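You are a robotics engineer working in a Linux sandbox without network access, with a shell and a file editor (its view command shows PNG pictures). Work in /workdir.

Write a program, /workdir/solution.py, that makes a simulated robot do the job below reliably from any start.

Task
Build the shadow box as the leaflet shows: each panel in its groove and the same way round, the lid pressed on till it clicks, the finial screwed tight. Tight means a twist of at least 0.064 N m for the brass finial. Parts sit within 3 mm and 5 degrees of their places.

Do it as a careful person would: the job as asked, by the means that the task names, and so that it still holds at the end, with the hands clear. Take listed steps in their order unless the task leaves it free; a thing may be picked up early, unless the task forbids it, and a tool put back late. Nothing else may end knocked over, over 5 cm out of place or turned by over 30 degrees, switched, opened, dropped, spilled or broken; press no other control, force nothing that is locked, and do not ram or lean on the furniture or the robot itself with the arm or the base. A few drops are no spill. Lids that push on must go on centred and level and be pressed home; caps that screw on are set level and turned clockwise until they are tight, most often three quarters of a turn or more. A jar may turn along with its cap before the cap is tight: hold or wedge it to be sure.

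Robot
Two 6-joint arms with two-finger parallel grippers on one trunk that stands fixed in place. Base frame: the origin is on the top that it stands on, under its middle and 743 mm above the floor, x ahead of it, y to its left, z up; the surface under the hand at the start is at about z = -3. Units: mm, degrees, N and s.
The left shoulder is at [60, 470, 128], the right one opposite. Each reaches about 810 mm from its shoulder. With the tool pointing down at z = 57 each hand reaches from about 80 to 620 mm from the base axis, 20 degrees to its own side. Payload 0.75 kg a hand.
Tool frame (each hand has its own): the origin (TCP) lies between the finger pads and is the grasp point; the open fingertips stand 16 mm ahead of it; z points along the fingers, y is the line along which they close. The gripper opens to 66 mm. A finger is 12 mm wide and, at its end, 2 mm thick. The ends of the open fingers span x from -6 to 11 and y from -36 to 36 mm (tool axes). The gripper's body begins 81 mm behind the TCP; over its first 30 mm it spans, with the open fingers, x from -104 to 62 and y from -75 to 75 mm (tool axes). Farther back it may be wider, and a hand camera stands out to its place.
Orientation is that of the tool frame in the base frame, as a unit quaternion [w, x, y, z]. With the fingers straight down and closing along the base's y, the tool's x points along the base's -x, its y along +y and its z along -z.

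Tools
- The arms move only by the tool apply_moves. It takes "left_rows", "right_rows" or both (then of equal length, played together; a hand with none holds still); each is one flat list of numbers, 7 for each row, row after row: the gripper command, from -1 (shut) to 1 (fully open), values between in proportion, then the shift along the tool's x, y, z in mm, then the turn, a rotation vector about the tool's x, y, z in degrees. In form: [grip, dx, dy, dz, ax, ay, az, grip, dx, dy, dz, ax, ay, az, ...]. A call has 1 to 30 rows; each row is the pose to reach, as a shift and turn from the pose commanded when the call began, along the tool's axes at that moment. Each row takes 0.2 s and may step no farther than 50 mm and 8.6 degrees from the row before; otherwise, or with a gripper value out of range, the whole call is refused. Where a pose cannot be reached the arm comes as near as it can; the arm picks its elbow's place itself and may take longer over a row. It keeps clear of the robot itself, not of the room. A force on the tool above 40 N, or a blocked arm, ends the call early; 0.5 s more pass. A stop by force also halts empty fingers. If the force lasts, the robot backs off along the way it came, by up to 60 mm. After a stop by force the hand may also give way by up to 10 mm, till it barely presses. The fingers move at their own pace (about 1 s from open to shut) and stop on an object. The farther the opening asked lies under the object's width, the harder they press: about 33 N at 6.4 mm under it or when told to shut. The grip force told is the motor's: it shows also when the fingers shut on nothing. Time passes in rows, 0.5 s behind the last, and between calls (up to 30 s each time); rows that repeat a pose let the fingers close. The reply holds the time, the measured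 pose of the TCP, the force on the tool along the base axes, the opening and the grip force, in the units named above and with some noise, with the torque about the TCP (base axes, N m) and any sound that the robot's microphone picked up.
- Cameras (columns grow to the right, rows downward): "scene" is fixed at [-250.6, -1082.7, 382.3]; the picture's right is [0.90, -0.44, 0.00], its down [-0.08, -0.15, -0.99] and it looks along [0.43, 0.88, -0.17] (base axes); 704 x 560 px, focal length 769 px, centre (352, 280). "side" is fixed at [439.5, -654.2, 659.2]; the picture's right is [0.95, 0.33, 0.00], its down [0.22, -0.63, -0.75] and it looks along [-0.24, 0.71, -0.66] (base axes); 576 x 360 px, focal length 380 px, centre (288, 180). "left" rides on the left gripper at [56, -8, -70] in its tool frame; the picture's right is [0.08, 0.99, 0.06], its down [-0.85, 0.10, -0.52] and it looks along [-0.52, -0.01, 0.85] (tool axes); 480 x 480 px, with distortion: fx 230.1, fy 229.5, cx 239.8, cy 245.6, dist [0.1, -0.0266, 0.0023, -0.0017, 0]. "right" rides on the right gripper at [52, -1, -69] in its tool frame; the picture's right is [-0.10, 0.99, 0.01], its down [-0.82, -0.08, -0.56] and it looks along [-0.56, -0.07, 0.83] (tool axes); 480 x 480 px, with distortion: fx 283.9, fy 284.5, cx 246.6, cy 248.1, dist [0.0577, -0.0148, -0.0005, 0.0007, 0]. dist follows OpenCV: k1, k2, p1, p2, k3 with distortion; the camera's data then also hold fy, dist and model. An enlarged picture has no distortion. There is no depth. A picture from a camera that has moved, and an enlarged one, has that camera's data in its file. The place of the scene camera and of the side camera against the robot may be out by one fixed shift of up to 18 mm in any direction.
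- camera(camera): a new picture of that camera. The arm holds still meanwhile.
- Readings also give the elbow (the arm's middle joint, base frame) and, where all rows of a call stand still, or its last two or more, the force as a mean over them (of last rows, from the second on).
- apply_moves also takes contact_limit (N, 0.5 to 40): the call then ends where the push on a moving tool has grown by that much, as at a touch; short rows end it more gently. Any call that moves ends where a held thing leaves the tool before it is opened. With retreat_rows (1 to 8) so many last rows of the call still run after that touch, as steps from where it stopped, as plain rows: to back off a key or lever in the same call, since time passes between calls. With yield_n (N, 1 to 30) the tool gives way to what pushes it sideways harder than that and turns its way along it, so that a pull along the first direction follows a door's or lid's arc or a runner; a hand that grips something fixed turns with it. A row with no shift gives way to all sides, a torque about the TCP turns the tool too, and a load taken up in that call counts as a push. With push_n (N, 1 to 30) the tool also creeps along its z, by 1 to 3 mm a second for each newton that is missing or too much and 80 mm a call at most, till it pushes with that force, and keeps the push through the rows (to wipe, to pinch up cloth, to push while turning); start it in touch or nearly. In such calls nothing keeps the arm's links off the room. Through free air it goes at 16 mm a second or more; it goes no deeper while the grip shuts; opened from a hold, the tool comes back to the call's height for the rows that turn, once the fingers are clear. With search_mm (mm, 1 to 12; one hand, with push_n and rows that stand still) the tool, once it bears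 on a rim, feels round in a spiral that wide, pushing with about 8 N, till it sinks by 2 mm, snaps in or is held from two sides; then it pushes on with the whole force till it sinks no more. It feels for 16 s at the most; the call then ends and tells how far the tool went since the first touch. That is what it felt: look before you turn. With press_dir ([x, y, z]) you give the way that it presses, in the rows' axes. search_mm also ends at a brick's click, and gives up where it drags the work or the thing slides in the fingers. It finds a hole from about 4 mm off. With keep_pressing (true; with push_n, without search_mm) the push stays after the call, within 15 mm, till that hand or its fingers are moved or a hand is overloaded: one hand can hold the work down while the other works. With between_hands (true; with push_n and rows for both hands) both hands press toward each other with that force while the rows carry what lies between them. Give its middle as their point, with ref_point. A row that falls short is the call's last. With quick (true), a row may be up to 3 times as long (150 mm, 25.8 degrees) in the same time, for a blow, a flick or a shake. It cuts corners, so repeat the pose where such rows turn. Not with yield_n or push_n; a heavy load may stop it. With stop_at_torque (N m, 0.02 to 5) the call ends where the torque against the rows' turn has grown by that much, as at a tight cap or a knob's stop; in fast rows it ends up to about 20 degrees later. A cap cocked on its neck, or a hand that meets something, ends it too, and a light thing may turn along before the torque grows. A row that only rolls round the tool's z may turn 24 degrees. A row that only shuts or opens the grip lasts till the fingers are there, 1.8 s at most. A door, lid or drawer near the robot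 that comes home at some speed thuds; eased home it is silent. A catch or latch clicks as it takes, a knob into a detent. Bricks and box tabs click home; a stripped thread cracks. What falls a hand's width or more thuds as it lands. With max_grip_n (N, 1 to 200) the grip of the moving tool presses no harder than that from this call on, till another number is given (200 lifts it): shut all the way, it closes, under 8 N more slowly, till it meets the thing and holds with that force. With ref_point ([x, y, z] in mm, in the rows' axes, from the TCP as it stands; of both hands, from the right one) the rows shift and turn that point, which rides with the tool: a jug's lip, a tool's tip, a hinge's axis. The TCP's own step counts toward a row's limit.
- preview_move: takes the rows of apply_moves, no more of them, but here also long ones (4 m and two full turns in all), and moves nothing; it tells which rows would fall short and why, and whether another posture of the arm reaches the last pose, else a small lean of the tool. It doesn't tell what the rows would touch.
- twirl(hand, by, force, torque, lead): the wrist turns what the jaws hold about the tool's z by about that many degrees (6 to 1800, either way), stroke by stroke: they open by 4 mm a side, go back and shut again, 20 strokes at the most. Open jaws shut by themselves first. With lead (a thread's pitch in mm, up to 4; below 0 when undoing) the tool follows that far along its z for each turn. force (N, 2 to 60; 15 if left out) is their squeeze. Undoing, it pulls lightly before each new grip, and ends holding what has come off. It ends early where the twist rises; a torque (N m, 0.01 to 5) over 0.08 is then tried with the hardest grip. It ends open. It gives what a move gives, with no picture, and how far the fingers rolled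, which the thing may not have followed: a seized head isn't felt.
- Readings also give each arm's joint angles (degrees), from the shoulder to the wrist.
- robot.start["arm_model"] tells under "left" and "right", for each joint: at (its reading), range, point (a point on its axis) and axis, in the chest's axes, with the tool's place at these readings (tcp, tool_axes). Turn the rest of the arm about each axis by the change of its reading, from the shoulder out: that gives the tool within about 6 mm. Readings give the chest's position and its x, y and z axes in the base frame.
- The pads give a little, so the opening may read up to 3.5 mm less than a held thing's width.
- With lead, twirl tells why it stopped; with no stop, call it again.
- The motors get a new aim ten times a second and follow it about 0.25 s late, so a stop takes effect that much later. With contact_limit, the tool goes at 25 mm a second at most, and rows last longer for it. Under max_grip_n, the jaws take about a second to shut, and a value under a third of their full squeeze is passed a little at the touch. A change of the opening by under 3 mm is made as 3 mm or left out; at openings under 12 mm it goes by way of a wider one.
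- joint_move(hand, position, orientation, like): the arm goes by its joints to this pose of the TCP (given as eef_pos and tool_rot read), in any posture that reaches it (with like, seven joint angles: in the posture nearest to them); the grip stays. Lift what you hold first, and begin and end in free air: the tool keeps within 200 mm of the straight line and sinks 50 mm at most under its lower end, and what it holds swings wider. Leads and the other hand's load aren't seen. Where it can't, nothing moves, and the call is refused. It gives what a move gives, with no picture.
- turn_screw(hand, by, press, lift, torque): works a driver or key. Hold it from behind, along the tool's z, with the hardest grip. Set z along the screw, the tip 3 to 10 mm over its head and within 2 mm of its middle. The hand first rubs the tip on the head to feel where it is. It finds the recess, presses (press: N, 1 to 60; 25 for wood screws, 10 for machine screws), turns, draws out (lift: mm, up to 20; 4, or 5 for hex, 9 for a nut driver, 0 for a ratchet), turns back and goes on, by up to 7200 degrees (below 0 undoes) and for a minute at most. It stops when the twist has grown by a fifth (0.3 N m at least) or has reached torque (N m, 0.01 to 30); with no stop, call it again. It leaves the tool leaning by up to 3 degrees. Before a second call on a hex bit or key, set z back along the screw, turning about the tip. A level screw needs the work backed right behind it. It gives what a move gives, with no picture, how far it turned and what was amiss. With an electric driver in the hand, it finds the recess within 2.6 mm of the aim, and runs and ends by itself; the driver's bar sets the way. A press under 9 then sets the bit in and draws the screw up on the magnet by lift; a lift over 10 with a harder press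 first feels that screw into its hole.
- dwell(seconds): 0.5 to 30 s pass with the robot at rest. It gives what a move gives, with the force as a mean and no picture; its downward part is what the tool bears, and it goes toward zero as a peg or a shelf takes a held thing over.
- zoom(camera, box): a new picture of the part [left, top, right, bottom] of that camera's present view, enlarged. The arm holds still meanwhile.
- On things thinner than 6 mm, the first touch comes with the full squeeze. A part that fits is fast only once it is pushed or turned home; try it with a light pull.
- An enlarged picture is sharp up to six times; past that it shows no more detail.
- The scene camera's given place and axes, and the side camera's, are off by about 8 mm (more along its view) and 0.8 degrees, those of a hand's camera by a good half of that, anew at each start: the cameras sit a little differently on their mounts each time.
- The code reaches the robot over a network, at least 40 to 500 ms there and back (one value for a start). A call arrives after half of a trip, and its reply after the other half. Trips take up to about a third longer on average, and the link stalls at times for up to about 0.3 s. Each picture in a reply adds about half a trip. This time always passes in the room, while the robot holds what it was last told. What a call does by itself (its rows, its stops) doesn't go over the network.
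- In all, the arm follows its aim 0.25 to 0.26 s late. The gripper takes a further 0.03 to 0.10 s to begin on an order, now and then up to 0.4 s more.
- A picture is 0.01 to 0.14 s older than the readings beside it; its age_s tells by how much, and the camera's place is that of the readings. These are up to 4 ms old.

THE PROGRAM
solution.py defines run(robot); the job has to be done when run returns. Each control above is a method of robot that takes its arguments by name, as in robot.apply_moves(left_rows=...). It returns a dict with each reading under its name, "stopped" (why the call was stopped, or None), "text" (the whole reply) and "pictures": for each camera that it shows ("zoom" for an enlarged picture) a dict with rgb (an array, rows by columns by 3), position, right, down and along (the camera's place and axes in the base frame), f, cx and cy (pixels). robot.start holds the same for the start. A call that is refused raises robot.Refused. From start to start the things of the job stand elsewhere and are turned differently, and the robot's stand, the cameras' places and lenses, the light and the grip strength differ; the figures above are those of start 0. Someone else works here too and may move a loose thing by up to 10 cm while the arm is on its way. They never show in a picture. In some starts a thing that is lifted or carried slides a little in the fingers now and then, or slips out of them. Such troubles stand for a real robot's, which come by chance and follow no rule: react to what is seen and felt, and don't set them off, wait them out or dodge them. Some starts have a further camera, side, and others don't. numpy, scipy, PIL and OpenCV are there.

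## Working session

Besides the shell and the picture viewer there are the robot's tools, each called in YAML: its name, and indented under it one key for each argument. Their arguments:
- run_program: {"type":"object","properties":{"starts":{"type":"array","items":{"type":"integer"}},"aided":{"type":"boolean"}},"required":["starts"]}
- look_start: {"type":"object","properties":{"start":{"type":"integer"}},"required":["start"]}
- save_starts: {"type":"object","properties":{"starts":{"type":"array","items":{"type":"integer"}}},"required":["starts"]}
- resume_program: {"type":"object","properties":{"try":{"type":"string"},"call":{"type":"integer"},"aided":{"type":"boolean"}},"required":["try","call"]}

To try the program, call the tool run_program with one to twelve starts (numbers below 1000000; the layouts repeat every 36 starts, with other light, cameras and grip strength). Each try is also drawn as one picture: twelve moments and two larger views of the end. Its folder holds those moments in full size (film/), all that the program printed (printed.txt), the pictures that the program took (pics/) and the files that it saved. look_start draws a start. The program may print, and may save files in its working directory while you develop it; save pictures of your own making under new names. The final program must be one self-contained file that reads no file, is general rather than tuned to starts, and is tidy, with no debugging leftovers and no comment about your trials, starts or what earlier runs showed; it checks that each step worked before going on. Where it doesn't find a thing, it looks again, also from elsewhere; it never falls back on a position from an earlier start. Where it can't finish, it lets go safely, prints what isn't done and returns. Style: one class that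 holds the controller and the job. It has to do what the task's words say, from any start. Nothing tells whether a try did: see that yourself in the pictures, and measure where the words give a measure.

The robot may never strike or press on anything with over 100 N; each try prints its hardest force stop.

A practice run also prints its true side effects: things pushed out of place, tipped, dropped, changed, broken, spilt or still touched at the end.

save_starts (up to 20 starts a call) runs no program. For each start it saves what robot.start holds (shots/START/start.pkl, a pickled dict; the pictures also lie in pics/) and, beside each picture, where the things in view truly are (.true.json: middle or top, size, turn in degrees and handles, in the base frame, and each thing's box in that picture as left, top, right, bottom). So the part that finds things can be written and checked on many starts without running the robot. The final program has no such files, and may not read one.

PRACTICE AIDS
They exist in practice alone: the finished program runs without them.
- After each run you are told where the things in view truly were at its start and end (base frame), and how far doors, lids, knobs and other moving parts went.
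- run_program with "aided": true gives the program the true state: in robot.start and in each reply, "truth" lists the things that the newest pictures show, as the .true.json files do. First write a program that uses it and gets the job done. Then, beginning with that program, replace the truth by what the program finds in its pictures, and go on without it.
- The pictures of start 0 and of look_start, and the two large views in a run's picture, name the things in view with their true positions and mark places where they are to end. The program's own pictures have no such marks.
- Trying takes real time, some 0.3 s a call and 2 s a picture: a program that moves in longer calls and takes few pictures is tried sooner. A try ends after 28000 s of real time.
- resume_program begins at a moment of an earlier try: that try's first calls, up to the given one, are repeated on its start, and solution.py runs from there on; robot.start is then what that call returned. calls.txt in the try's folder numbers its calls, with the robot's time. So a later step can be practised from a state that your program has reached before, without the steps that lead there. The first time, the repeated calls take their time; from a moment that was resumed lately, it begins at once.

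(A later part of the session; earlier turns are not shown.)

```bash
cd /workdir; ls; wc -l src/*.py; cat build.sh; cat src/d_estimate.py
```

```text
build.sh
builds
dev
lg
pics
py
runs
sheet.py
shots
solution.py
src
src_043
src_055
start0
v
   160 src/a_geometry.py
   159 src/b_shapes.py
   165 src/c_vision.py
   355 src/d_estimate.py
   291 src/e_motion.py
   359 src/f_job.py
   326 src/g_fallen.py
   237 src/h_top.py
    68 src/i_run.py
  2120 total
#!/bin/bash
# build.sh [clean]: concatenates src into solution.py (with the dev tail unless clean); keeps a copy under the next run number
cd /workdir; mkdir -p builds; n=$(printf %03d $((10#$(ls runs | tail -1 | cut -c1-3)+1)))
cat src/[a-y]_*.py > builds/$n.py
if [ "$1" = clean ]; then cp builds/$n.py solution.py; else cat builds/$n.py dev/tail.py $1 > solution.py; fi
python -c "import ast;ast.parse(open('solution.py').read())" && echo built $n $(wc -l < builds/$n.py) lines
python dev/names.py
# ---------------------------------------------------------------------------------------- the job


class ShadowBoxBuilder:
    """The controller and the job. A step that fails raises RuntimeError and is tried again."""

    # Unknown in each arm: six joint offsets, the give of two wrist joints, the twist of the camera's mount.
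    ARM_SPREAD = np.r_[[2.0] * 6, 0.5, 0.5, [3.0] * 3, [0.008] * 3]
    ARM_USUAL = np.r_[[0.0] * 6, 0.7, 0.7, [0.0] * 6]
    # The kit's scale and the table's height come first.
    SPREAD = np.r_[0.05, 6.0, ARM_SPREAD, ARM_SPREAD]
    USUAL = np.r_[1.0, -3.0, ARM_USUAL, ARM_USUAL]

    def __init__(self, robot):
        self.robot, self.readings = robot, robot.start
        self.random = np.random.default_rng(0)
        self.at_rest, self.clicks, self.attempt = False, 0, 0
        self.twists = [0.05]  # what the wrist reads while the finial runs freely
        self.arms = []
        for index, (name, side) in enumerate(SIDES.items()):
            arm = Record(name=name, side=side, shoulder=np.array([60.3, 470 * side, 128.1]), opening=66.0, tone=None,
                         errors=slice(2 + 14 * index, 16 + 14 * index), way=np.zeros(6), trim=np.eye(4),
                         adrift=True, at_work=False)
            picture = robot.start['pictures'][name]
            camera = shift(*picture['position'])
            camera[:3, :3] = Rotation.from_matrix(np.c_[picture['right'], picture['down'], picture['along']]).as_matrix()
            arm.command = self.read_tool(arm)
            arm.mount = inv(arm.command) @ camera
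            arm.aim = solve_joints(arm.shoulder, arm.command)
            self.arms.append(arm)
        self.case = self.new_thing('case', case_shape(), rough=4, flat=True, mistakable=[rz(180)])
        self.leaflet = self.new_thing('leaflet', leaflet_shape(), flat=True, scaled=False, least=0.55)
        self.leaflet.middle *= 0.3  # its lower part is what the cameras mostly see
        self.boards = [self.new_thing(name + ' board', [solid(box(both(95), both(105), (0, 16)), OAK)], flat=True,
                                      mistakable=[rz(90), shift(y=20), shift(y=-20)], least=0.55)
                       for name in SIDES]
        self.panels = [self.new_thing(name, shape, bounds=PANELS['sky panel'][0].corners, least=0.5)
                       for name, shape in PANELS.items()]
        for panel, groove in zip(self.panels, GROOVES):
            panel.groove = groove
        self.pane = self.panels[-1]
        self.lid = self.new_thing('lid', lid_shape())
        self.finial = self.new_thing('finial', finial_shape())
        self.things = [self.case, self.leaflet, *self.boards, *self.panels, self.lid, self.finial]
        self.forget()

    def forget(self):
        """Begins all estimates anew."""
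        self.unknowns, self.covariance = self.USUAL.copy(), np.diag(self.SPREAD ** 2)
        self.spots, self.sightings, self.survey = [], [], []
        self.unexplored = [solid(box((-100, 700), both(450), (0, 115)))]
        self.walls = [solid(box((410, 700), both(450), (0, 270))), wall(shift(520) @ rz(-90))]
        for thing in self.things:
            thing.spot = None

    @staticmethod
    def new_thing(name, solids, rough=None, bounds=None, flat=False, scaled=True, mistakable=(), least=0.58):
        """Its first few solids (rough) make its outline. A flat thing stands level on the table.

        It can be mistaken for itself in some other poses, and counts as seen when a least share of its edges shows.
        Its spot is the estimate of its pose. It may wait in a board's slot; once it is built in, it has a seat in the
        case's frame.
        """
        corners = np.vstack([part.corners for part in solids]) if bounds is None else bounds
        low, high = corners.min(0), corners.max(0)
        hull = solid(corners[ConvexHull(corners).vertices], solids[0].paint)
        return Record(name=name, solids=solids, rough=solids[:rough], hull=hull, middle=(low + high) / 2,
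                      skin=wire([hull], 25), radius=norm(high - low) / 2,
                      flat=flat, scaled=scaled, mistakable=mistakable, least=least, spot=None, seat=None,
                      slot=None, taken=None, last=[])

    # ------------------------------------------------------------------------------------ estimates

    @property
    def scale(self):
        return self.unknowns[0]

    @property
    def table(self):
        return self.unknowns[1]

    def other(self, arm):
        return self.arms[arm is self.arms[0]]

    def read_tool(self, arm):
        pose = shift(*self.readings[arm.name + '_eef_pos'])
        pose[:3, :3] = Rotation.from_quat(np.roll(self.readings[arm.name + '_tool_rot'], -1)).as_matrix()
        return pose

    def read_joints(self):
        return {arm.name: solve_joints(arm.shoulder, self.read_tool(arm)) for arm in self.arms}

    def joint_errors(self, arm, torques):
        errors = self.unknowns[arm.errors]
        return errors[:6] + np.r_[0, 0, 0, errors[6:8], 0] * torques

    def posture(self, arm, read=None):
        """Where an arm truly is at some joint readings, by default the present ones."""
        q = (read or self.read_joints())[arm.name]
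        torques = weight_torques(links(arm.shoulder, q))
        q = q + self.joint_errors(arm, torques)
        frames = links(arm.shoulder, q)
        return Record(q=q, frames=frames, torques=torques, tool=frames[5],
                      camera=frames[5] @ nudge(arm.mount, self.unknowns[arm.errors][8:]))

    def size(self, thing):
        return self.scale if thing.scaled else 1.0

    def where(self, thing):
        spot = thing.spot
        if not spot and not thing.seat:
            raise RuntimeError(f'the place of the {thing.name} is not known')
        if not spot:
            return self.on(self.case, *thing.seat)
        return self.posture(spot.holder).tool @ spot.pose if spot.holder else spot.pose

    def known(self, but=()):
        """The things whose places are known."""
        return [t for t in self.things if (t.spot or t.seat and self.case.spot) and not any(t is other for other in but)]

    def placing(self, thing, pose=None):
        """Takes a thing's nominal coordinates to the base frame."""
        return (self.where(thing) if pose is None else pose) * np.r_[[self.size(thing)] * 3, 1]

    def middle(self, thing):
        return apply(self.placing(thing), thing.middle)

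    def suppose(self, thing, pose, mm, degrees, holder=None):
        """Begins a new estimate of a thing's pose. In a hand, its spreads lie along the tool's axes."""
        spread = np.r_[np.ones(3) * mm, np.radians(np.ones(3) * degrees)]
        level = thing.flat and not holder
        if level:
            pose = shift(*pose[:2, 3], self.table) @ rz(heading(pose))
            spread[2:5] = 0.1, 0.001, 0.001
        if holder:
            pose = inv(self.posture(holder).tool) @ pose
        thing.spot = Record(pose=pose, supposed=pose, spread=spread, holder=holder, level=level,
                            scaled=thing.scaled, index=None)

    def lose(self, thing):
        """Gives up a thing's estimate, and notes where to look for it first."""
        if thing.spot:
            thing.last, thing.spot = [np.r_[self.middle(thing)[:2], 30]] * 2, None

    def expectation(self, arm, read, spot):
        """A spot's pose, the camera's pose, and how the one moves against the other with the unknowns."""
        watching = self.posture(arm, read)
        postures, parent = [(arm, watching, -1)], np.eye(4)
        if spot.holder:
            postures.append((spot.holder, self.posture(spot.holder, read), 1))
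            parent = postures[1][1].tool
        pose, eye, tool_axes = parent @ spot.pose, watching.camera[:3, 3], watching.tool[:3, :3]
        jacobian = np.zeros((6, len(self.unknowns) + 6))
        for limb, posture, sign in postures:
            turns = sign * np.radians(swing(*joint_axes(posture.frames), pose[:3, 3]))
            jacobian[:, limb.errors][:, :8] += np.c_[turns, (turns * posture.torques)[:, 3:5]]
        jacobian[:3, arm.errors][:, 8:11] = -tool_axes
        jacobian[:, arm.errors][:, 11:] = -swing(tool_axes.T, eye, pose[:3, 3])
        jacobian[:3, 0] = spot.scaled * (eye - pose[:3, 3]) / self.scale
        jacobian[:3, -6:-3] = jacobian[3:, -3:] = parent[:3, :3]
        return pose, watching.camera, jacobian

    def uncertainty(self, spot):
        """The covariance of the unknowns and of one spot."""
        count = len(self.unknowns)
        if spot.index is None:
            return block_diag(self.covariance[:count, :count], np.diag(spot.spread ** 2))
        index = np.r_[:count, spot.index]
        return self.covariance[np.ix_(index, index)]

    def adjust(self, rounds=2):
        """Least squares over all sightings, for the unknowns and the poses of all spots."""
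        count = len(self.unknowns)
        for _ in range(rounds):
            weights = np.concatenate([self.SPREAD] + [spot.spread for spot in self.spots]) ** -2.0
            normal = np.diag(weights)
            pull = weights * np.concatenate([self.USUAL - self.unknowns] + [twist(s.supposed, s.pose) for s in self.spots])
            for spot in self.spots:
                if spot.level:
                    z = spot.index.start + 2
                    pull[z] = weights[z] * (self.table - spot.pose[2, 3])
                    pull[1] -= pull[z]
                    normal[1, 1] += weights[z]
                    normal[1, z] = normal[z, 1] = -weights[z]
            for sighting in self.sightings:
                pose, camera, jacobian = self.expectation(sighting.arm, sighting.read, sighting.spot)
                index, seen = np.r_[:count, sighting.spot.index], sighting.seen.copy()
                seen[:3, 3] *= self.scale if sighting.spot.scaled else 1
                miss = twist(camera @ seen, pose) + sighting.rest
                sighting.misfit = miss @ sighting.weight @ miss
                weight = sighting.weight / (1 + sighting.settled * sighting.misfit / 30)
                sighting.settled = True
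                normal[np.ix_(index, index)] += jacobian.T @ weight @ jacobian
                pull[index] += jacobian.T @ weight @ miss
            self.covariance = inv(normal)
            step = self.covariance @ pull
            self.unknowns += step[:count]
            for spot in self.spots:
                spot.pose = nudge(spot.pose, step[spot.index])

    # ------------------------------------------------------------------------------------ seeing

    def make_view(self, arm, picture):
        return Record(arm=arm, read=self.read_joints(), pose=self.posture(arm).camera, f=picture['f'],
                      centre=np.array([picture['cx'], picture['cy']]) - 0.5, features=colour_features(picture['rgb']),
                      white=colour_features(np.full((1, 1, 3), 255)).max(),
                      openings={name: round(self.readings[name + '_opening']) for name in SIDES})

    @staticmethod
    def balance(view):
        """Takes the table's colour out of a view, at the view's own exposure."""
        view.features -= view.arm.tone
        sample = view.features[::6, ::6].reshape(-1, 3)
        grey = sample[(norm(sample[:, 1:], axis=1) < 0.06) & (sample[:, 0] > -0.7), 0]
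        exposure = np.median(np.r_[grey, np.zeros(100)])
        view.features[..., 0] -= exposure
        view.white -= view.arm.tone[0] + exposure
        return view

    def placed(self, view):
        """A view, with its camera's pose by the present estimate."""
        view.pose = self.posture(view.arm, view.read).camera
        return view

    def screens(self, view, thing):
        """All that might hide a thing in a view."""
        hands = [(finger_shape(view.openings[arm.name]) + HAND_BODY * (arm is not view.arm),
                  self.posture(arm, view.read).tool) for arm in self.arms]
        return hands + [(t.rough, self.placing(t)) for t in self.known([thing])]

    def fit(self, view, thing, turned=np.eye(4), tries=8):
        """The best fit of a thing in a view, within what is known of its pose."""
        expected, view.pose, jacobian = self.expectation(view.arm, view.read, thing.spot)
        covariance = jacobian @ self.uncertainty(thing.spot) @ jacobian.T + np.diag([0.3] * 3 + [2e-5] * 3)
        expected, others, size = expected @ turned, self.screens(view, thing), self.size(thing)
        distance = norm(apply(expected, thing.middle) - view.pose[:3, 3])
        doubt = np.sqrt(np.linalg.eigvalsh(view.pose[:3, :2].T @ covariance[:3, :3] @ view.pose[:3, :2])[-1]) / distance
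        coarse = shrink(view, int(np.clip(view.f * min(doubt / 3, thing.radius / distance / 50), 1, 4)))
        maps, best = paint_maps(coarse, thing.rough), None
        for attempt in range(tries):
            pose = nudge(expected, (attempt > 1) * self.random.multivariate_normal(np.zeros(6), covariance))
            if attempt:
                pixel = project(coarse, apply(pose, thing.middle))[0]
                step = best_shift(coarse, maps, thing.rough, self.placing(thing, pose),
                                  int(np.clip(3 * doubt * coarse.f, 2, 100)), others)[1]
                axis = np.cross(*unit(sight_lines(coarse, np.array([pixel, pixel + step]))))
                pose = nudge(view.pose, np.r_[0, 0, 0, axis]) @ inv(view.pose) @ pose
            if doubt * view.f > 6:
                pose = fit_edges(coarse, thing.rough, size, pose, expected, covariance, others, (9, 7, 6, 5, 4, 3, 2)).pose
            fit = fit_edges(view, thing.solids, size, pose, expected, covariance, others, (4, 3, 2, 1.5, 1, 1))
            fit.support -= twist(fit.pose, expected) @ np.linalg.solve(covariance, twist(fit.pose, expected))
            if best is None or fit.support > best.support:
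                best = fit
            if best.share > 0.8 or not best.count:
                break
        return best

    def see(self, view, thing):
        """Fits a thing in a view and, if enough of its edges are there, takes that into the estimate."""
        fit = self.fit(view, thing)
        if fit.share < thing.least:
            return False
        if thing.spot.index is None:
            thing.spot.index = slice(len(self.covariance), len(self.covariance) + 6)
            self.spots.append(thing.spot)
        seen = inv(view.pose) @ fit.pose
        seen[:3, 3] /= self.size(thing)
        line = fit.pose[:3, 3] - view.pose[:3, 3]
        slack = np.c_[np.diag([0.15] * 3 + [0.15 / thing.radius] * 3), np.r_[line * 0.15 / thing.radius, 0, 0, 0],
                      0.0008 * swing(np.eye(3), 0, line)]
        self.sightings.append(Record(arm=view.arm, read=view.read, spot=thing.spot, seen=seen, rest=fit.rest,
                                     weight=inv(2 * fit.scatter + slack @ slack.T), settled=False))
        self.adjust()
        return True

    def candidates(self, thing, views, attitudes, allowed):
        """The likeliest poses at which a thing's colours show in some views, wherever allowed(x, y) holds."""
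        voted, mapped = [], []
        for view in map(self.placed, views):
            coarse = shrink(view, max(1, round(view.f * thing.radius / view.pose[2, 3] / 70)))
            maps = paint_maps(coarse, thing.rough)
            mapped.append((coarse, maps))
            pixels = np.c_[tuple(grid(*[np.arange(16, len(coarse.features), 32)] * 2))]
            pixels = pixels[ndimage.maximum_filter(maps[thing.rough[0].paint], 32)[tuple(pixels.T[::-1])] > 0.5]
            for attitude, pixel in itertools.product(shift(z=self.table) @ attitudes, pixels):
                pose = self.drop_onto(coarse, pixel, thing, attitude)
                if allowed(*pose[:2, 3]):
                    vote, step = best_shift(coarse, maps, thing.rough, self.placing(thing, pose), 20)
                    voted.append((vote, self.drop_onto(coarse, pixel + step, thing, attitude)))
        poses, lever = [], np.repeat([1, thing.radius], 3)
        for _, pose in sorted(voted, key=lambda entry: -entry[0]):
            if len(poses) < 60 and all(norm(twist(pose, old) * lever) > 4 + 0.1 * thing.radius for old in poses):
                poses.append(pose)
        votes = [[best_shift(*entry, thing.rough, self.placing(thing, pose), 6)[0] for entry in mapped] for pose in poses]
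        best = np.argsort([-sum(row) for row in votes])[:int(6 + 400 / thing.radius)]
        return [(poses[i], views[np.argmax(votes[i])]) for i in best]

    def locate(self, thing, views, candidates, credible=lambda pose, fits: True):
        """Seeks a thing in some views, beginning from candidates (a pose and a view). Tells whether it was found."""
        scored = []
        for pose, view in candidates:
            self.suppose(thing, pose, 4 + 0.07 * thing.radius, (5, 5, 6 + 150 / thing.radius))
            fit = self.fit(view, thing, tries=4)
            self.suppose(thing, fit.pose, 3, 2)
            if fit.share > 0.45 and all(norm(twist(fit.pose, old) * np.repeat([1, 50], 3)) > 3 for _, old in scored):
                for change in np.eye(4), *thing.mistakable:
                    fits = [self.fit(v, thing, change, 3) for v in views]
                    scored.append((credible(fit.pose, fits) * sum(f.support for f in fits), fit.pose @ change))
        support, pose = max(scored + [(0, None)], key=lambda entry: entry[0])
        if support > 40 + 0.4 * thing.radius:
            self.suppose(thing, pose, 3, 3)
            best, *others = sorted(views, key=lambda v: -self.fit(v, thing, tries=2).support)
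            if self.see(best, thing):
                thing.spot.spread[:2] *= 10
                self.adjust()
                for view in others:
                    self.see(view, thing)
                return True
        thing.spot = None
        return False

    def drop_onto(self, view, pixel, thing, attitude):
        """A pose, slid level till the thing's middle shows at a pixel."""
        middle, eye = apply(self.placing(thing, attitude), thing.middle), view.pose[:3, 3]
        line = sight_lines(view, pixel[None])[0]
        return shift(*(eye + line * (middle[2] - eye[2]) / min(line[2], -1e-3) - middle)[:2]) @ attitude

    def sort_panels(self, views):
        """Tells which slot each panel stands in. views has some for each board."""
        panels, scores = self.panels, {}
        for panel in panels:
            self.lose(panel)
        for number, (board, seen_in) in enumerate(zip(self.boards, views)):
            for y, panel, yaw in itertools.product(set(np.ravel(SLOT_ROWS)), panels, (0, 180)):
                self.suppose_in_slot(panel, (board, y, yaw), 0.3, 0.2)
                scores[number, y, panel.name, yaw] = sum(self.fit(view, panel, tries=1).support for view in seen_in)
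                panel.spot = None
        choices = []
        for rows in itertools.product(SLOT_ROWS, repeat=2):
            slots = [(number, y) for number, row in enumerate(rows) for y in row]
            table = np.array([[[scores[(*slot, p.name, yaw)] for yaw in (0, 180)] for slot in slots] for p in panels])
            pairs = list(zip(*linear_sum_assignment(-table.max(2))))
            choices.append((sum(table[pair].max() for pair in pairs),
                            [(self.boards[slots[j][0]], slots[j][1], 180 * table[i, j].argmax()) for i, j in pairs]))
        for panel, slot in zip(panels, max(choices, key=lambda choice: choice[0])[1]):
            self.suppose_in_slot(panel, slot)

    def suppose_in_slot(self, panel, slot, mm=1.5, degrees=1.0):
        board, y, yaw = panel.slot = slot
        self.suppose(panel, self.on(board, 0, y, PANEL_TOP_IN_SLOT) @ rz(yaw), mm, degrees)

    def on(self, thing, x=0.0, y=0.0, z=0.0):
        """A thing's frame, shifted by nominal lengths."""
        return self.where(thing) @ shift(x * self.scale, y * self.scale, z * self.scale)
```

```bash
cd /workdir; cat v/q4.py; echo ------; cat v/q6.py; echo -----; cat dev/off.py; echo ----; cat v/t.py; echo; cat dev/rec.py
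```

```text
from off import *
import rec
sys.path.append('/workdir/v')
from t import viewat
st,R=rec.load('059_start245'); B=ShadowBoxBuilder(Record(start=st)); B.dbg=lambda *a:None
T=[t for t in st['truth'] if 'case' in t['name']][0]; print(T['size'],T['foot_top_z']); P=tpose(T); sc=max(T['size'][:2])/176
for a in B.arms: a.tone=np.zeros(3)
for a,ns in zip(B.arms,((8,11,14),(22,25,28))):
    V=[]
    for n in ns:
        p=dict(R[n-1][2]['pictures']['zoom']); V.append(colour_features(cv2.imdecode(p['rgb'],1)))
    a.tone=commonest_colour(np.vstack([v[:180:4,::4].reshape(-1,3) for v in V]))
ims=[]
for n in 14,17,36,47,52,57,62,65,68,31,41:
    v=viewat(B,R,n); B.unknowns[0]=sc; B.unknowns[1]=P[2,3]; B.case.flat=False
    B.suppose(B.case,P,15,3); f=max([B.fit(v,B.case,tries=12) for _ in range(2)],key=lambda f:f.support)
    cam=P@inv(f.pose)@v.pose; print(n,v.arm.name,round(f.share,2),f.count,twist(cam,v.pose)*[1,1,1,57,57,57],'along',round(twist(cam,v.pose)[:3]@v.pose[:3,2],1),v.read[v.arm.name].round())
    ims.append(draw(B,v,[B.case],[f.pose])[:,:,::-1])
sheet(ims[2:8],'/workdir/v/a.png',3,(400,400),['']*6)
------
from off import *
import rec
sys.path.append('/workdir/v')
from t import viewat
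st,R=rec.load('059_start245'); B=ShadowBoxBuilder(Record(start=st)); B.dbg=lambda *a:None
T=[t for t in st['truth'] if 'case' in t['name']][0]; print(T['size'],T['foot_top_z']); P=tpose(T); sc=max(T['size'][:2])/176
for a in B.arms: a.tone=np.zeros(3)
for a,ns in zip(B.arms,((8,11,14),(22,25,28))):
    V=[]
    for n in ns:
        p=dict(R[n-1][2]['pictures']['zoom']); V.append(colour_features(cv2.imdecode(p['rgb'],1)))
    a.tone=commonest_colour(np.vstack([v[:180:4,::4].reshape(-1,3) for v in V]))

for kind,x in ('f',1.05),('f',1.1),('z',10),('z',20),('z',30):
  out=[]
  for n in 17,36,47,52,57,62,65,68:
    v=viewat(B,R,n); B.unknowns[0]=sc; B.unknowns[1]=P[2,3]; B.case.flat=False
    B.unknowns[10:13]=v.arm.mount[:3,2]*x*(kind=='z'); v.f*=x if kind=='f' else 1
    B.suppose(B.case,P,3,1); f=B.fit(v,B.case,tries=12); cam=P@inv(f.pose)@v.pose
    out.append(f'{f.share:.2f}/{twist(cam,v.pose)[:3]@v.pose[:3,2]:.0f}')
  print(kind,x,*out)
-----
import sys,glob,pickle,time; sys.path[:0]=['/workdir/dev','/workdir']
src=''.join(open(f).read() for f in sorted(glob.glob('/workdir/src/[a-y]_*.py'))); open('/workdir/v/sol.py','w').write(src)
exec(compile(src,'/workdir/v/sol.py','exec'))
from truth import truth; from sheet import sheet
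np.set_printoptions(suppress=True,precision=2,linewidth=200)
def tscale(s):
    t=truth(s); return np.sum([t[n]['size'] for n in('grooved case','gabled lid','slotted board')])/(176+92+114.55+165.2+80.2+53+190+210+16)
def tpose(t): return shift(*t['centre'][:2],t['foot_top_z'][0])@rz(t['yaw'])
def load7(s):
    L=pickle.load(open(f'/workdir/runs/007_start{s}/log.pkl','rb')); B=ShadowBoxBuilder(Record(start=L[0]['r'])); V=[]
    for e in L:
        if 'zoom' in e['r'].get('pictures',{}):
            B.readings=e['last']; p=e['r']['pictures']['zoom']; v=B.make_view(B.arms[e['h']=='right'],p); v.tag=e['tag']; v.rgb=p['rgb']; V.append(v)
    for a in B.arms: a.tone=commonest_colour(np.vstack([v.features[:180:4,::4].reshape(-1,3) for v in V if v.tag=='survey' and v.arm is a]))
    for v in V: B.balance(v)
    return B,V
def draw(B,v,things,poses=None,z=1):
    v.pose=B.posture(v.arm,v.read).camera
    im=cv2.resize(v.rgb[:,:,::-1],None,fx=z,fy=z,interpolation=cv2.INTER_CUBIC).copy()
    for i,t in enumerate(things):
        P=B.placing(t,poses[i] if poses else B.expectation(v.arm,v.read,t.spot)[0])
        c=visible_edges(v,t.solids,P,B.screens(v,t),5); u=project(v,apply(P,c.points))[0]
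        for p,bd in zip((u+.5)*z-.5,c.border): cv2.circle(im,tuple((p*8).astype(int).tolist()),7,(255,0,255) if bd else (255,0,0),-1,cv2.LINE_AA,3)
    return im
def loadcal(s):
    B,V=load7(s); B.unknowns,B.covariance,B.spots,B.sightings,B.arms,B.case.spot=pickle.load(open(f'/workdir/v/cal{s}.pkl','rb'))
    for v in V: v.arm=B.arms[v.arm.name=='right']
    return B,V,[v for v in V if v.tag=='survey'],truth(s)
def loadcal(s):
    B,V=load7(s); D=pickle.load(open(f'/workdir/v/cal{s}.pkl','rb'))
    for k in 'unknowns covariance spots sightings arms'.split(): setattr(B,k,D[k])
    for a,b in zip(B.things,D['things']): a.spot=b.spot
    for v in V: v.arm=B.arms[v.arm.name=='right']
    return B,V,[v for v in V if v.tag=='survey'],truth(s)
def observe(B,v,th,pose=None):
    e,v.pose,J=B.expectation(v.arm,v.read,th.spot)
    return Record(v=Record(**v.__dict__),pose=e if pose is None else pose,exp=e,cov=J@B.uncertainty(th.spot)@J.T+np.diag([.05]*3+[2e-6]*3),others=B.screens(v,th),size=B.size(th))
def fit_dims(fn,par,free,obs,sigs,pr=.05):
    for sig in sigs:
        H=np.eye(len(free))*pr; g=np.zeros(len(free)); keep=[]; hits=[]
        S=fn(Record(**par)); dS=[fn(Record(**{**par,f:par[f]+.01})) for f in free]
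        E=np.vstack([p.edges for p in S]); idx=[[np.abs(p.edges[:,:,None]-p.corners).sum(-1).argmin(-1)] for p in S]
        dE=[(np.vstack([p.corners[i[0]] for p,i in zip(D,idx)])-E)*100 for D in dS]
        for o in obs:
            v=o.v; P=o.pose*[o.size,o.size,o.size,1]; c=visible_edges(v,S,P,o.others,3)
            if len(c.points)<12: continue
            run=E[:,1]-E[:,0]; tt=np.clip(((c.points[:,None]-E[:,0])*run).sum(-1)/(run**2).sum(-1),0,1); k=norm(E[:,0]+tt[...,None]*run-c.points[:,None],axis=-1).argmin(1); tt=tt[np.arange(len(k)),k][:,None]
            u,n,z=lay_out(v,P,c.points,c.tangents); off,m=match_edges(v,c,u,n,sig)
            gain=np.c_[n*v.f,(n*(v.centre-u)).sum(1)]/z[:,None]@v.pose[:3,:3].T
            Jp=np.c_[gain,np.cross(c.points@P[:3,:3].T,gain)]; Jd=np.array([(gain*((d[k,0]*(1-tt)+d[k,1]*tt)@P[:3,:3].T)).sum(1) for d in dE]).T
            w=m/(1+(off/(sig*1.2))**2)**2*.5; A=inv(Jp.T@(Jp*w[:,None])+inv(o.cov)); b=Jp.T@(w*off)+inv(o.cov)@twist(o.exp,o.pose); C=Jd.T@(Jp*w[:,None])
            H+=Jd.T@(Jd*w[:,None])-C@A@C.T; g+=Jd.T@(w*off)-C@A@b; keep.append((o,A,b,C)); hits.append((np.minimum(m/.25,1)*(abs(off)<1.2)).mean())
        d=np.linalg.solve(H,g)
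        for f,x in zip(free,d): par[f]+=x
        for o,A,b,C in keep: o.pose=nudge(o.pose,A@(b-C.T@d))
    print(', '.join(f'{k}={x:.2f}' for k,x in par.items()),'share',np.percentile(hits,[0,10,50,100])); return par
def loadstate(f='/workdir/v/state.pkl'):
    D,a,st=pickle.load(open(f,'rb')); B=ShadowBoxBuilder(Record(start=st)); B.__dict__.update(D); return B,a
----
from off import *
import rec
def viewat(B,R,n):
    nm,k,o=R[n-1]; B.readings=[r[2] for r in R[:n] if r[0]!='zoom'][-1]; p=dict(o['pictures']['zoom']); p['rgb']=cv2.imdecode(p['rgb'],1)
    v=B.balance(B.make_view(B.arms[k['camera']=='right'],p)); v.rgb=p['rgb']; return v
if __name__=='__main__':
  for r,st,n in (144,134,128),(148,132,127):
    B,_=loadstate(f'runs/040_start{r}/state{st}.pkl'); R=rec.load(f'040_start{r}')[1]; v=viewat(B,R,n); P=B.where(B.case)
    for i in range(3):
        B.suppose(B.case,P@shift(*np.random.normal(size=2)*2),5,4); f=B.fit(v,B.case); print(r,round(f.share,2),twist(f.pose,P)[:3])

"joint command vs reading for each move of a recorded run"
import sys,glob,pickle; sys.path[:0]=['/workdir/dev','/workdir']
exec(open('/workdir/src/a_geometry.py').read())
np.set_printoptions(suppress=True,precision=2,linewidth=220)
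def load(run):
    f=open(glob.glob(f'/workdir/runs/{run}')[0]+'/rec.pkl','rb'); st=pickle.load(f); R=[]
    try:
        while 1: R.append(pickle.load(f))
    except EOFError: return st,[r for r in R if not isinstance(r[2],str)]
def pose(p,q):
    T=shift(*p); T[:3,:3]=Rotation.from_quat(np.roll(q,-1)).as_matrix(); return T
def rd(o,a): return pose(o[a+'_eef_pos'],o[a+'_tool_rot'])
SH={a:np.array([60.3,470*s,128.1]) for a,s in SIDES.items()}
def moves(run):
    st,R=load(run); C={a:rd(st,a) for a in SIDES}; out=[]; last=st
    for n,(nm,k,o) in enumerate(R,1):
        for a in SIDES:
            if nm=='joint_move' and k['hand']==a: C[a]=pose(k['position'],k['orientation'])
            if a+'_rows' in k:
                r=np.reshape(k[a+'_rows'],(-1,7)); S=shift(*r[:,1:4].T); S[:,:3,:3]=Rotation.from_rotvec(r[:,4:],degrees=True).as_matrix()
                P=C[a]@S; q=solve_joints(SH[a],rd(o,a))
                out.append(Record(n=n,a=a,c0=solve_joints(SH[a],C[a]),path=solve_joints(SH[a],P),q0=solve_joints(SH[a],rd(last,a)),q=q,tau=weight_torques(links(SH[a],q)),o=o,k=k,T=rd(o,a),C=P[-1])); C[a]=P[-1]
        if nm!='zoom': last=o
    return out
if __name__=='__main__':
    for m in moves(sys.argv[1]):
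        if int(sys.argv[2])<=m.n<=int(sys.argv[3]): print(m.n,m.a[0],len(m.path),'dc',m.path[-1]-m.c0,'c-q',m.path[-1]-m.q,'F',np.array(m.o[m.a+'_wrist_force']))
```

```bash
cd /workdir; sed -n 1,175p src/f_job.py; cat src/c_vision.py
```

```text
    # ------------------------------------------------------------------------------------ finding things

    def calibrate(self):
        """Surveys the table, finds the case and the leaflet, and calibrates both arms on the case."""
        self.forget()
        for arm in self.arms:
            x, y = self.posture(arm).tool[:2, 3] * 0.85 + arm.shoulder[:2] * 0.15
            self.slide(arm, shift(x, y, 305) @ DOWN, shift(240, 290 * arm.side, 330) @ DOWN, pace=40)
            self.grip(arm, NARROW)
        self.survey = []
        for arm in self.arms:
            views = []
            for y, yaw, pitch in (260, 90, 18), (230, 90, 0), (140, 90, -15), (200, 25, -24):
                self.travel(arm, shift(230, y * arm.side, 330) @ rz(-yaw * arm.side) @ ry(pitch) @ DOWN)
                views.append(self.snap(arm))
            if arm.tone is None:
                arm.tone = commonest_colour(np.vstack([v.features[:180:4, ::4].reshape(-1, 3) for v in views[:3]]))
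                views = [self.balance(view) for view in views]
            self.survey += views
            self.park(arm)
        self.find(self.case, self.survey)
        self.find(self.leaflet, self.survey)
        self.walls = [wall(self.where(self.leaflet) @ shift(y=200) @ rz(yaw)) for yaw in both(6)]
        # Which way the case faces shows only from its broad sides.
        for arm, across in zip(self.arms, sorted(np.outer(both(0.8), self.where(self.case)[:3, 1]), key=lambda a: -a[1])):
            self.survey.append(self.look_at(arm, self.case, UP + across, 50))
            self.park(arm)
        self.sightings = [sighting for sighting in self.sightings if sighting.spot is not self.case.spot]
        self.adjust()
        self.find(self.case, self.survey)
        for arm in self.arms:
            seen = 0
            for slack, x, y in (50, 0, 0.3), (25, 0.6, 0.6), (10, -0.6, 0.6), (0, 0, 1.4), (0, 0, 0), (0, -0.3, 0.8):
                seen += self.see(self.look_at(arm, self.case, (x, y * arm.side, 1), slack, fresh=True), self.case)
            self.park(arm)
            if seen < 4:
                raise RuntimeError('the case was not seen well enough')

    def find_parts(self):
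        for thing in self.lid, *self.boards:
            self.find(thing, self.survey)
        self.find_panels()
        self.unexplored = []
        self.find(self.finial, self.survey)

    def find(self, thing, views=(), search=True):
        """Finds a thing in some views, or else by looking round the table from more and more places.

        Without search, a thing that the views don't show is taken to be where it was.
        """
        lying = np.concatenate([rz(np.arange(0, 360, 30)) @ ry(tilt) for tilt in (90, 60)] + [[np.eye(4)]])
        attitudes, xs, ys = {
            'case': (rz(np.arange(0, 360, 15)), (80, 480), (-220, 220)),
            'leaflet': (rz(np.arange(-114, -65, 8)), (260, 620), (-280, 280)),
            'left board': (rz(np.arange(0, 180, 10)), (0, 550), (80, 500)),
            'right board': (rz(np.arange(0, 180, 10)), (0, 550), (-500, -80)),
            'lid': (shift(z=12) @ rz(np.arange(0, 180, 12)), (-60, 550), (-520, 520)),
            'finial': (np.concatenate([shift(z=z) @ lying for z in (8, 23)]), (-100, 560), (-560, 580)),
        }.get(thing.name, (None, (-60, 600), (-540, 560)))

        def allowed(x, y):
            return xs[0] < x < xs[1] and ys[0] < y < ys[1]

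        def views_round(point, count, tilt, distance, radius=1e3):
            arm = self.nearest_arm(point)
            self.park(self.other(arm))
            self.grip(arm, NARROW)
            return [self.look(arm, point, toward, distance, radius, self.boards)
                    for toward in (rz(np.arange(count) * 360 / count + 50 * self.attempt) @ ry(tilt))[:, :3, 2]]

        def located_in(pictures):
            return self.locate(thing, pictures, self.candidates(thing, pictures, attitudes, allowed))

        def found_in(pictures):
            if thing.name in PANELS:
                return any(self.locate_panel(thing, views_round(pose[:3, 3], 3, 32, 270, 125))
                           for pose in self.tumbled(thing, pictures)[:2] if allowed(*pose[:2, 3]))
            if thing is self.finial:
                return any(located_in(views_round(glint, 2, 22, 200, 45))
                           for glint in [point for point in self.glints(pictures) if allowed(*point[:2])][:2])
            return located_in(pictures)

        before = thing.spot
        self.lose(thing)
        if views and found_in(views):
            return
        if not search:
            thing.spot = before
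            return
        places = np.c_[tuple(grid(*[np.linspace(a + 110, b - 110, 2 + (b - a) // 400) for a, b in (xs, ys)], [0]))]
        places = places[self.room(places + 400 * UP, self.things) > 0]
        places = sorted(places, key=lambda place: norm(place - (thing.last + [(np.mean(xs), np.mean(ys), 0)])[0]))
        if not any(found_in(views_round(place, 3, 18, 370)) for place in thing.last + places):
            raise RuntimeError(f'the {thing.name} is not to be found')

    def glints(self, views):
        """Places near the table where small patches of brass show, the clearest first."""
        found = []
        for view in map(self.placed, views):
            brass = likeness(view.features, BRASS)
            patch = cv2.GaussianBlur(brass, (0, 0), 3) - 1.5 * cv2.GaussianBlur(brass, (0, 0), 14)
            pixels = np.argwhere((patch == ndimage.maximum_filter(patch, 25)) & (patch > 0.12))[:, ::-1]
            eye, lines = view.pose[:3, 3], sight_lines(view, pixels)
            points = eye + lines * (self.table + 15 - eye[2]) / np.minimum(lines[:, 2:], -1e-3)
            printed = cast(view, pixels, [(self.leaflet.rough, self.placing(self.leaflet))])[1] >= 0
            found += zip(patch[tuple(pixels[~printed].T[::-1])], points[~printed])
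        places = []
        for _, point in sorted(found, key=lambda entry: -entry[0]):
            if all(norm(point - place) > 40 for place in places):
                places.append(point)
        return places

    def find_boards(self):
        """Looks at each board from four sides, and gives the views that face its panels."""
        facing = []
        for arm, board in zip(self.arms, self.boards):
            self.park(self.other(arm))
            sides = self.where(board) @ rz(np.arange(0, 360, 90) + 12 * (self.attempt % 3)) @ rx(22)
            views = [self.look(arm, self.on(board, z=45)[:3, 3], side, 330, 160, self.things) for side in sides[:, :3, 2]]
            self.find(board, views, search=False)
            facing.append(sorted(views, key=lambda view: abs((inv(self.where(board)) @ view.pose)[1, 3]))[2:])
        return facing

    def find_panels(self):
        views = self.find_boards()
        self.sort_panels(views)
        for panel in self.panels:
            if not any([self.see(view, panel) for view in views[panel.slot[0] is self.boards[1]]]) and self.attempt < 2:
                raise RuntimeError(f'the {panel.name} does not show in a slot')

    def find_again(self, panel):
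        """Finds a panel wherever it has got to. Those that wait in their slots go with the boards."""
        self.lose(panel)
        panel.slot, views = None, self.find_boards()
        for waiting in self.panels:
            if waiting.slot:
                board, y, yaw = waiting.slot
                turned = (inv(self.where(waiting)) @ self.where(board) @ rz(yaw))[0, 0] < 0
                self.suppose_in_slot(waiting, (board, -y, yaw + 180) if turned else waiting.slot)
                for view in views[board is self.boards[1]]:
                    self.see(view, waiting)
        self.find(panel)

    # ------------------------------------------------------------------------------------ handling

    def varied(self, costs):
        """Costs with some chance in them after a failure, so that the same choice isn't made again and again."""
        return costs + self.random.uniform(0, 6 * self.attempt, costs.shape)

    def reach_for(self, arm, thing, grasp, opening):
        """Puts the open fingers round a thing, after a last look at it. grasp is the tool's pose in the thing's frame."""
        self.travel(arm, self.where(thing) @ grasp @ shift(z=-80))
        self.grip(arm, max(opening, 50))
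        holder = self.holder(thing)
        self.suppose(thing, self.where(thing), *((3, 2) if holder else ((2.5, 2.5, 1), (0.7, 0.7, 2))), holder)
        if not self.see(self.snap(arm, self.middle(thing), thing.radius + 25), thing):
            raise RuntimeError(f'the {thing.name} is no longer where it was')
        self.grip(arm, opening)
        self.approach(arm, self.where(thing) @ grasp @ shift(z=[-30, -18, -8, 0]), 10)

    def seize(self, arm, thing, grasp, width):
        """Shuts the fingers on a thing where it is width thick, which centres it between them."""
        if not max(width * self.scale - 3.6, EMPTY) < self.grip(arm, 0) < width * self.scale + 2:
            raise RuntimeError(f'the {thing.name} is not between the fingers')
        tool = self.posture(arm).tool
        pose = tool @ nudge(inv(grasp), twist(inv(tool) @ self.where(thing), inv(grasp)) * [1, 0, 1, 0, 1, 0])
        self.suppose(thing, pose, (2, 0.5, 2), (0.4, 2, 0.4), arm)

    def pick(self, arm, thing, grasp, width, opening, rise):
        self.park(self.other(arm))
        self.reach_for(arm, thing, grasp, opening)
        thing.taken = Record(pose=self.where(thing), opening=opening, rise=rise)
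        self.seize(arm, thing, grasp, width)
        self.withdraw(arm, rise * UP)

# ---------------------------------------------------------------------------------------- pictures


def colour_features(rgb):
    """Lightness, warmth and magenta, all logarithmic."""
    red, green, blue = cv2.split(np.log(cv2.GaussianBlur(rgb.astype(np.float32), (0, 0), 0.8) + 12))
    return cv2.merge([(red + green + blue) / 3, red - blue, (red + blue) / 2 - green])


def commonest_colour(features):
    colour = np.median(features, 0)
    for radius in 0.2, 0.1, 0.05:
        distance = norm((features - colour) * [0.2, 1, 1], axis=1)
        colour = np.median(features[distance <= max(radius, distance.min())], 0)
    return colour


def likeness(features, paint):
    warmth, fall, magenta, spread, lightness, latitude = np.moveaxis(PAINTS[paint], -1, 0)
    light, warm, pink = np.moveaxis(features, -1, 0)
    hue = ((warm + fall * light - warmth) ** 2 + 2 * (pink - magenta) ** 2) / spread ** 2
    return np.exp(-0.5 * (hue + ((light - lightness) / latitude) ** 2))


def shrink(view, factor):
    features = cv2.resize(view.features, None, fx=1 / factor, fy=1 / factor, interpolation=cv2.INTER_AREA)
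    return Record(**{**vars(view), 'features': features, 'f': view.f / factor, 'centre': (view.centre + 0.5) / factor - 0.5})


def project(view, points):
    """Pixels and depths of points."""
    local = (points - view.pose[:3, 3]) @ view.pose[:3, :3]
    return local[..., :2] / np.maximum(local[..., 2:], 1) * view.f + view.centre, local[..., 2]


def pick_out(view, image, points):
    """What an image of a view holds at rows of points."""
    return cv2.remap(image, project(view, points)[0].astype(np.float32), None, cv2.INTER_LINEAR)


def sight_lines(view, pixels):
    return np.c_[(pixels - view.centre) / view.f, np.ones(len(pixels))] @ view.pose[:3, :3].T


def cast(view, pixels, bodies):
    """Depth, paint and upward slope of the first face of bodies (solids, placing) at each pixel."""
    depth, paint, upward = np.full(len(pixels), 1e4), np.full(len(pixels), -1), np.zeros(len(pixels))
    columns, rows = pixels.T.copy()
    for solids, placing in bodies:
        back = inv(placing)
        eye, lines = apply(back, view.pose[:3, 3]), sight_lines(view, pixels) @ back[:3, :3].T
        for part in solids:
            corners = project(view, apply(placing, part.corners))[0]
            (left, top), (right, bottom) = corners.min(0), corners.max(0)
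            near = np.flatnonzero((columns > left) & (columns < right) & (rows > top) & (rows < bottom))
            if len(near):
                rate = part.planes[:, :3] @ lines[near].T + 1e-12
                reach = -(part.planes[:, :3] @ eye + part.planes[:, 3])[:, None] / rate
                entries = np.where(rate < 0, reach, 0)
                entry = entries.max(0)
                hit = (entry < np.where(rate > 0, reach, 1e4).min(0)) & (entry < depth[near])
                depth[near[hit]], paint[near[hit]] = entry[hit], part.paint
                upward[near[hit]] = (part.planes[:, :3] @ placing[2, :3])[entries[:, hit].argmax(0)]
    return depth, paint, upward


def lay_out(view, placing, points, tangents):
    """Pixels, picture normals and depths of edge points."""
    pixels, depth = project(view, apply(placing, points))
    along = project(view, apply(placing, points + 0.1 * tangents))[0] - pixels + 1e-12
    return pixels, unit(along[:, ::-1] * [-1, 1]), depth


def visible_edges(view, solids, placing, others=(), spacing=4):
    """Points on a body's edges that should show: borders of a paint, and creases lit from above."""
    edges = np.vstack([part.edges for part in solids])
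    ends, depth = project(view, apply(placing, edges))
    counts = np.minimum(norm(ends[:, 0] - ends[:, 1], axis=1) / spacing + 0.7, 300).astype(int) * (depth.min(1) > 15)
    edge = np.repeat(np.arange(len(edges)), counts)
    share = (np.arange(len(edge)) - (np.cumsum(counts) - counts)[edge] + 0.5) / counts[edge]
    run = edges[edge, 1] - edges[edge, 0]
    points, tangents = edges[edge, 0] + share[:, None] * run, unit(run)
    pixels, normals, depth = lay_out(view, placing, points, tangents)
    keep = np.flatnonzero(((pixels > 3) & (pixels < len(view.features) - 4)).all(1))

    def beside(bodies, *offsets):
        found = cast(view, np.vstack([pixels[keep] + offset * normals[keep] for offset in offsets]), bodies)
        return [values.reshape(len(offsets), -1) for values in found]

    if others:
        keep = keep[beside(others, -3, 0, 3)[0].min(0) > depth[keep] - 4]
    first, paint, upward = beside([(solids, placing)], -1.5, 1.5, -0.05, 0.05)
    border = (paint[0] != paint[1]) & (paint[2] != paint[3])
    crease = (paint[0] == paint[1]) & (paint[0] != BRASS) & ((upward[1] - upward[0]) * (upward[3] - upward[2]) > 0.2)
    inward = np.sign(np.where(border, paint[1] - paint[0], upward[1] - upward[0]))
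    shows = (border | crease) & (first[2:].min(0) > depth[keep] - 1)
    return Record(points=points[keep[shows]], tangents=tangents[keep[shows]] * inward[shows, None],
                  border=border[shows], paint=paint[:2].max(0)[shows])


def match_edges(view, edges, pixels, normals, spread):
    """For each edge point, the offset to the likeliest edge in the picture and that edge's merit."""
    reach = int(2.5 * spread) + 2
    across = pixels[:, None] + np.arange(-reach - 2, reach + 3)[:, None] * normals[:, None]
    along = (normals[:, ::-1] * [1, -1])[:, None]
    profile = sum(cv2.remap(view.features, (across + step * along).astype(np.float32), None, cv2.INTER_LINEAR,
                            borderMode=cv2.BORDER_REPLICATE) for step in (-2, 0, 2)) / 3
    slope, alike = (profile[:, 3:-1] - profile[:, 1:-3]) / 2, likeness(profile, edges.paint[:, None])
    burnt = profile[:, 4:, 0] > view.white - 0.04
    border, inside, outside = edges.border[:, None], np.maximum(alike[:, 4:], 0.7 * burnt), alike[:, :-4]
    contrast = np.where(border, np.sqrt(slope ** 2 @ [1, 2.25, 2.25]), np.maximum(slope[..., 0], 0))
    merit = contrast / (contrast + 0.03) * (contrast > 0.01)
    merit *= np.where(border, (0.15 + 0.85 * inside) * (1 - 0.75 * outside), 0.1 + 0.5 * inside)
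    contrast *= np.exp(profile[:, 2:-2, 0])
    before, here, after = contrast[:, :-2], contrast[:, 1:-1], contrast[:, 2:]
    offset = np.arange(1 - reach, reach) + np.clip(
        0.5 * (before - after) / np.minimum(before - 2 * here + after, -1e-9), -0.5, 0.5)
    merit = np.where((here >= before) & (here > after), merit[:, 1:-1], 0)
    best = np.arange(len(merit)), (merit ** 2 * np.exp(-0.5 * (offset / spread) ** 2)).argmax(1)
    return offset[best], merit[best]


def fit_edges(view, solids, size, pose, expected, covariance, others, spreads):
    """Moves a body's pose till its edges lie on those in the picture, narrowing the search by spreads (px)."""
    prior = inv(covariance)
    for count, spread in enumerate(spreads):
        placing = pose * [size, size, size, 1]
        if count % 4 == 0:
            edges = visible_edges(view, solids, placing, others)
        if len(edges.points) < 12:
            return Record(pose=pose, share=0.0, support=0.0, count=0)
        pixels, normals, depth = lay_out(view, placing, edges.points, edges.tangents)
        offset, merit = match_edges(view, edges, pixels, normals, spread)
        merit = merit * (edges.border | (spread < 4.5))
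        gain = np.c_[normals * view.f, (normals * (view.centre - pixels)).sum(1)] / depth[:, None] @ view.pose[:3, :3].T
        jacobian = np.c_[gain, np.cross(edges.points @ placing[:3, :3].T, gain)]
        pull, step = prior @ twist(expected, pose), np.zeros(6)
        for _ in range(4):
            weight = merit / (spread * (1 + ((offset - jacobian @ step) / (0.8 * spread)) ** 2)) ** 2
            information = jacobian.T @ (jacobian * weight[:, None])
            step = np.linalg.solve(information + prior, jacobian.T @ (weight * offset) + pull)
        pose, offset = nudge(pose, step), offset - jacobian @ step
    scatter = inv(information + np.diag([1e-4] * 3 + [1e-1] * 3))
    hits = np.minimum(merit / 0.25, 1) * (np.abs(offset) < 1.2)
    return Record(pose=pose, scatter=scatter, rest=scatter @ jacobian.T @ (weight * offset),
                  share=hits.mean(), support=(hits - 0.3).sum(), count=len(hits))


def paint_maps(view, solids):
    return {paint: cv2.GaussianBlur(likeness(view.features, paint), (0, 0), 2) for paint in {s.paint for s in solids}}


def best_shift(view, maps, solids, placing, reach, others=()):
    """The vote for, and the size of, the picture shift that best puts a body's borders on those of its paints."""
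    edges = visible_edges(view, solids, placing, others, spacing=8)
    pixels, normals, _ = lay_out(view, placing, edges.points, edges.tangents)
    steps = np.arange(-reach, reach + 1, 2 + reach // 30)
    votes = np.zeros((len(steps), len(steps)))
    for paint, side in itertools.product(maps, (1, -1)):
        probes = (pixels + 4 * side * normals + 0.5)[edges.border & (edges.paint == paint)].astype(int)
        columns, rows = np.clip(probes.T[..., None] + steps, 0, len(view.features) - 1)
        votes += side * maps[paint][rows[:, None], columns[..., None]].sum(0)
    return votes.max(), steps[list(np.unravel_index(votes.argmax(), votes.shape))]
```

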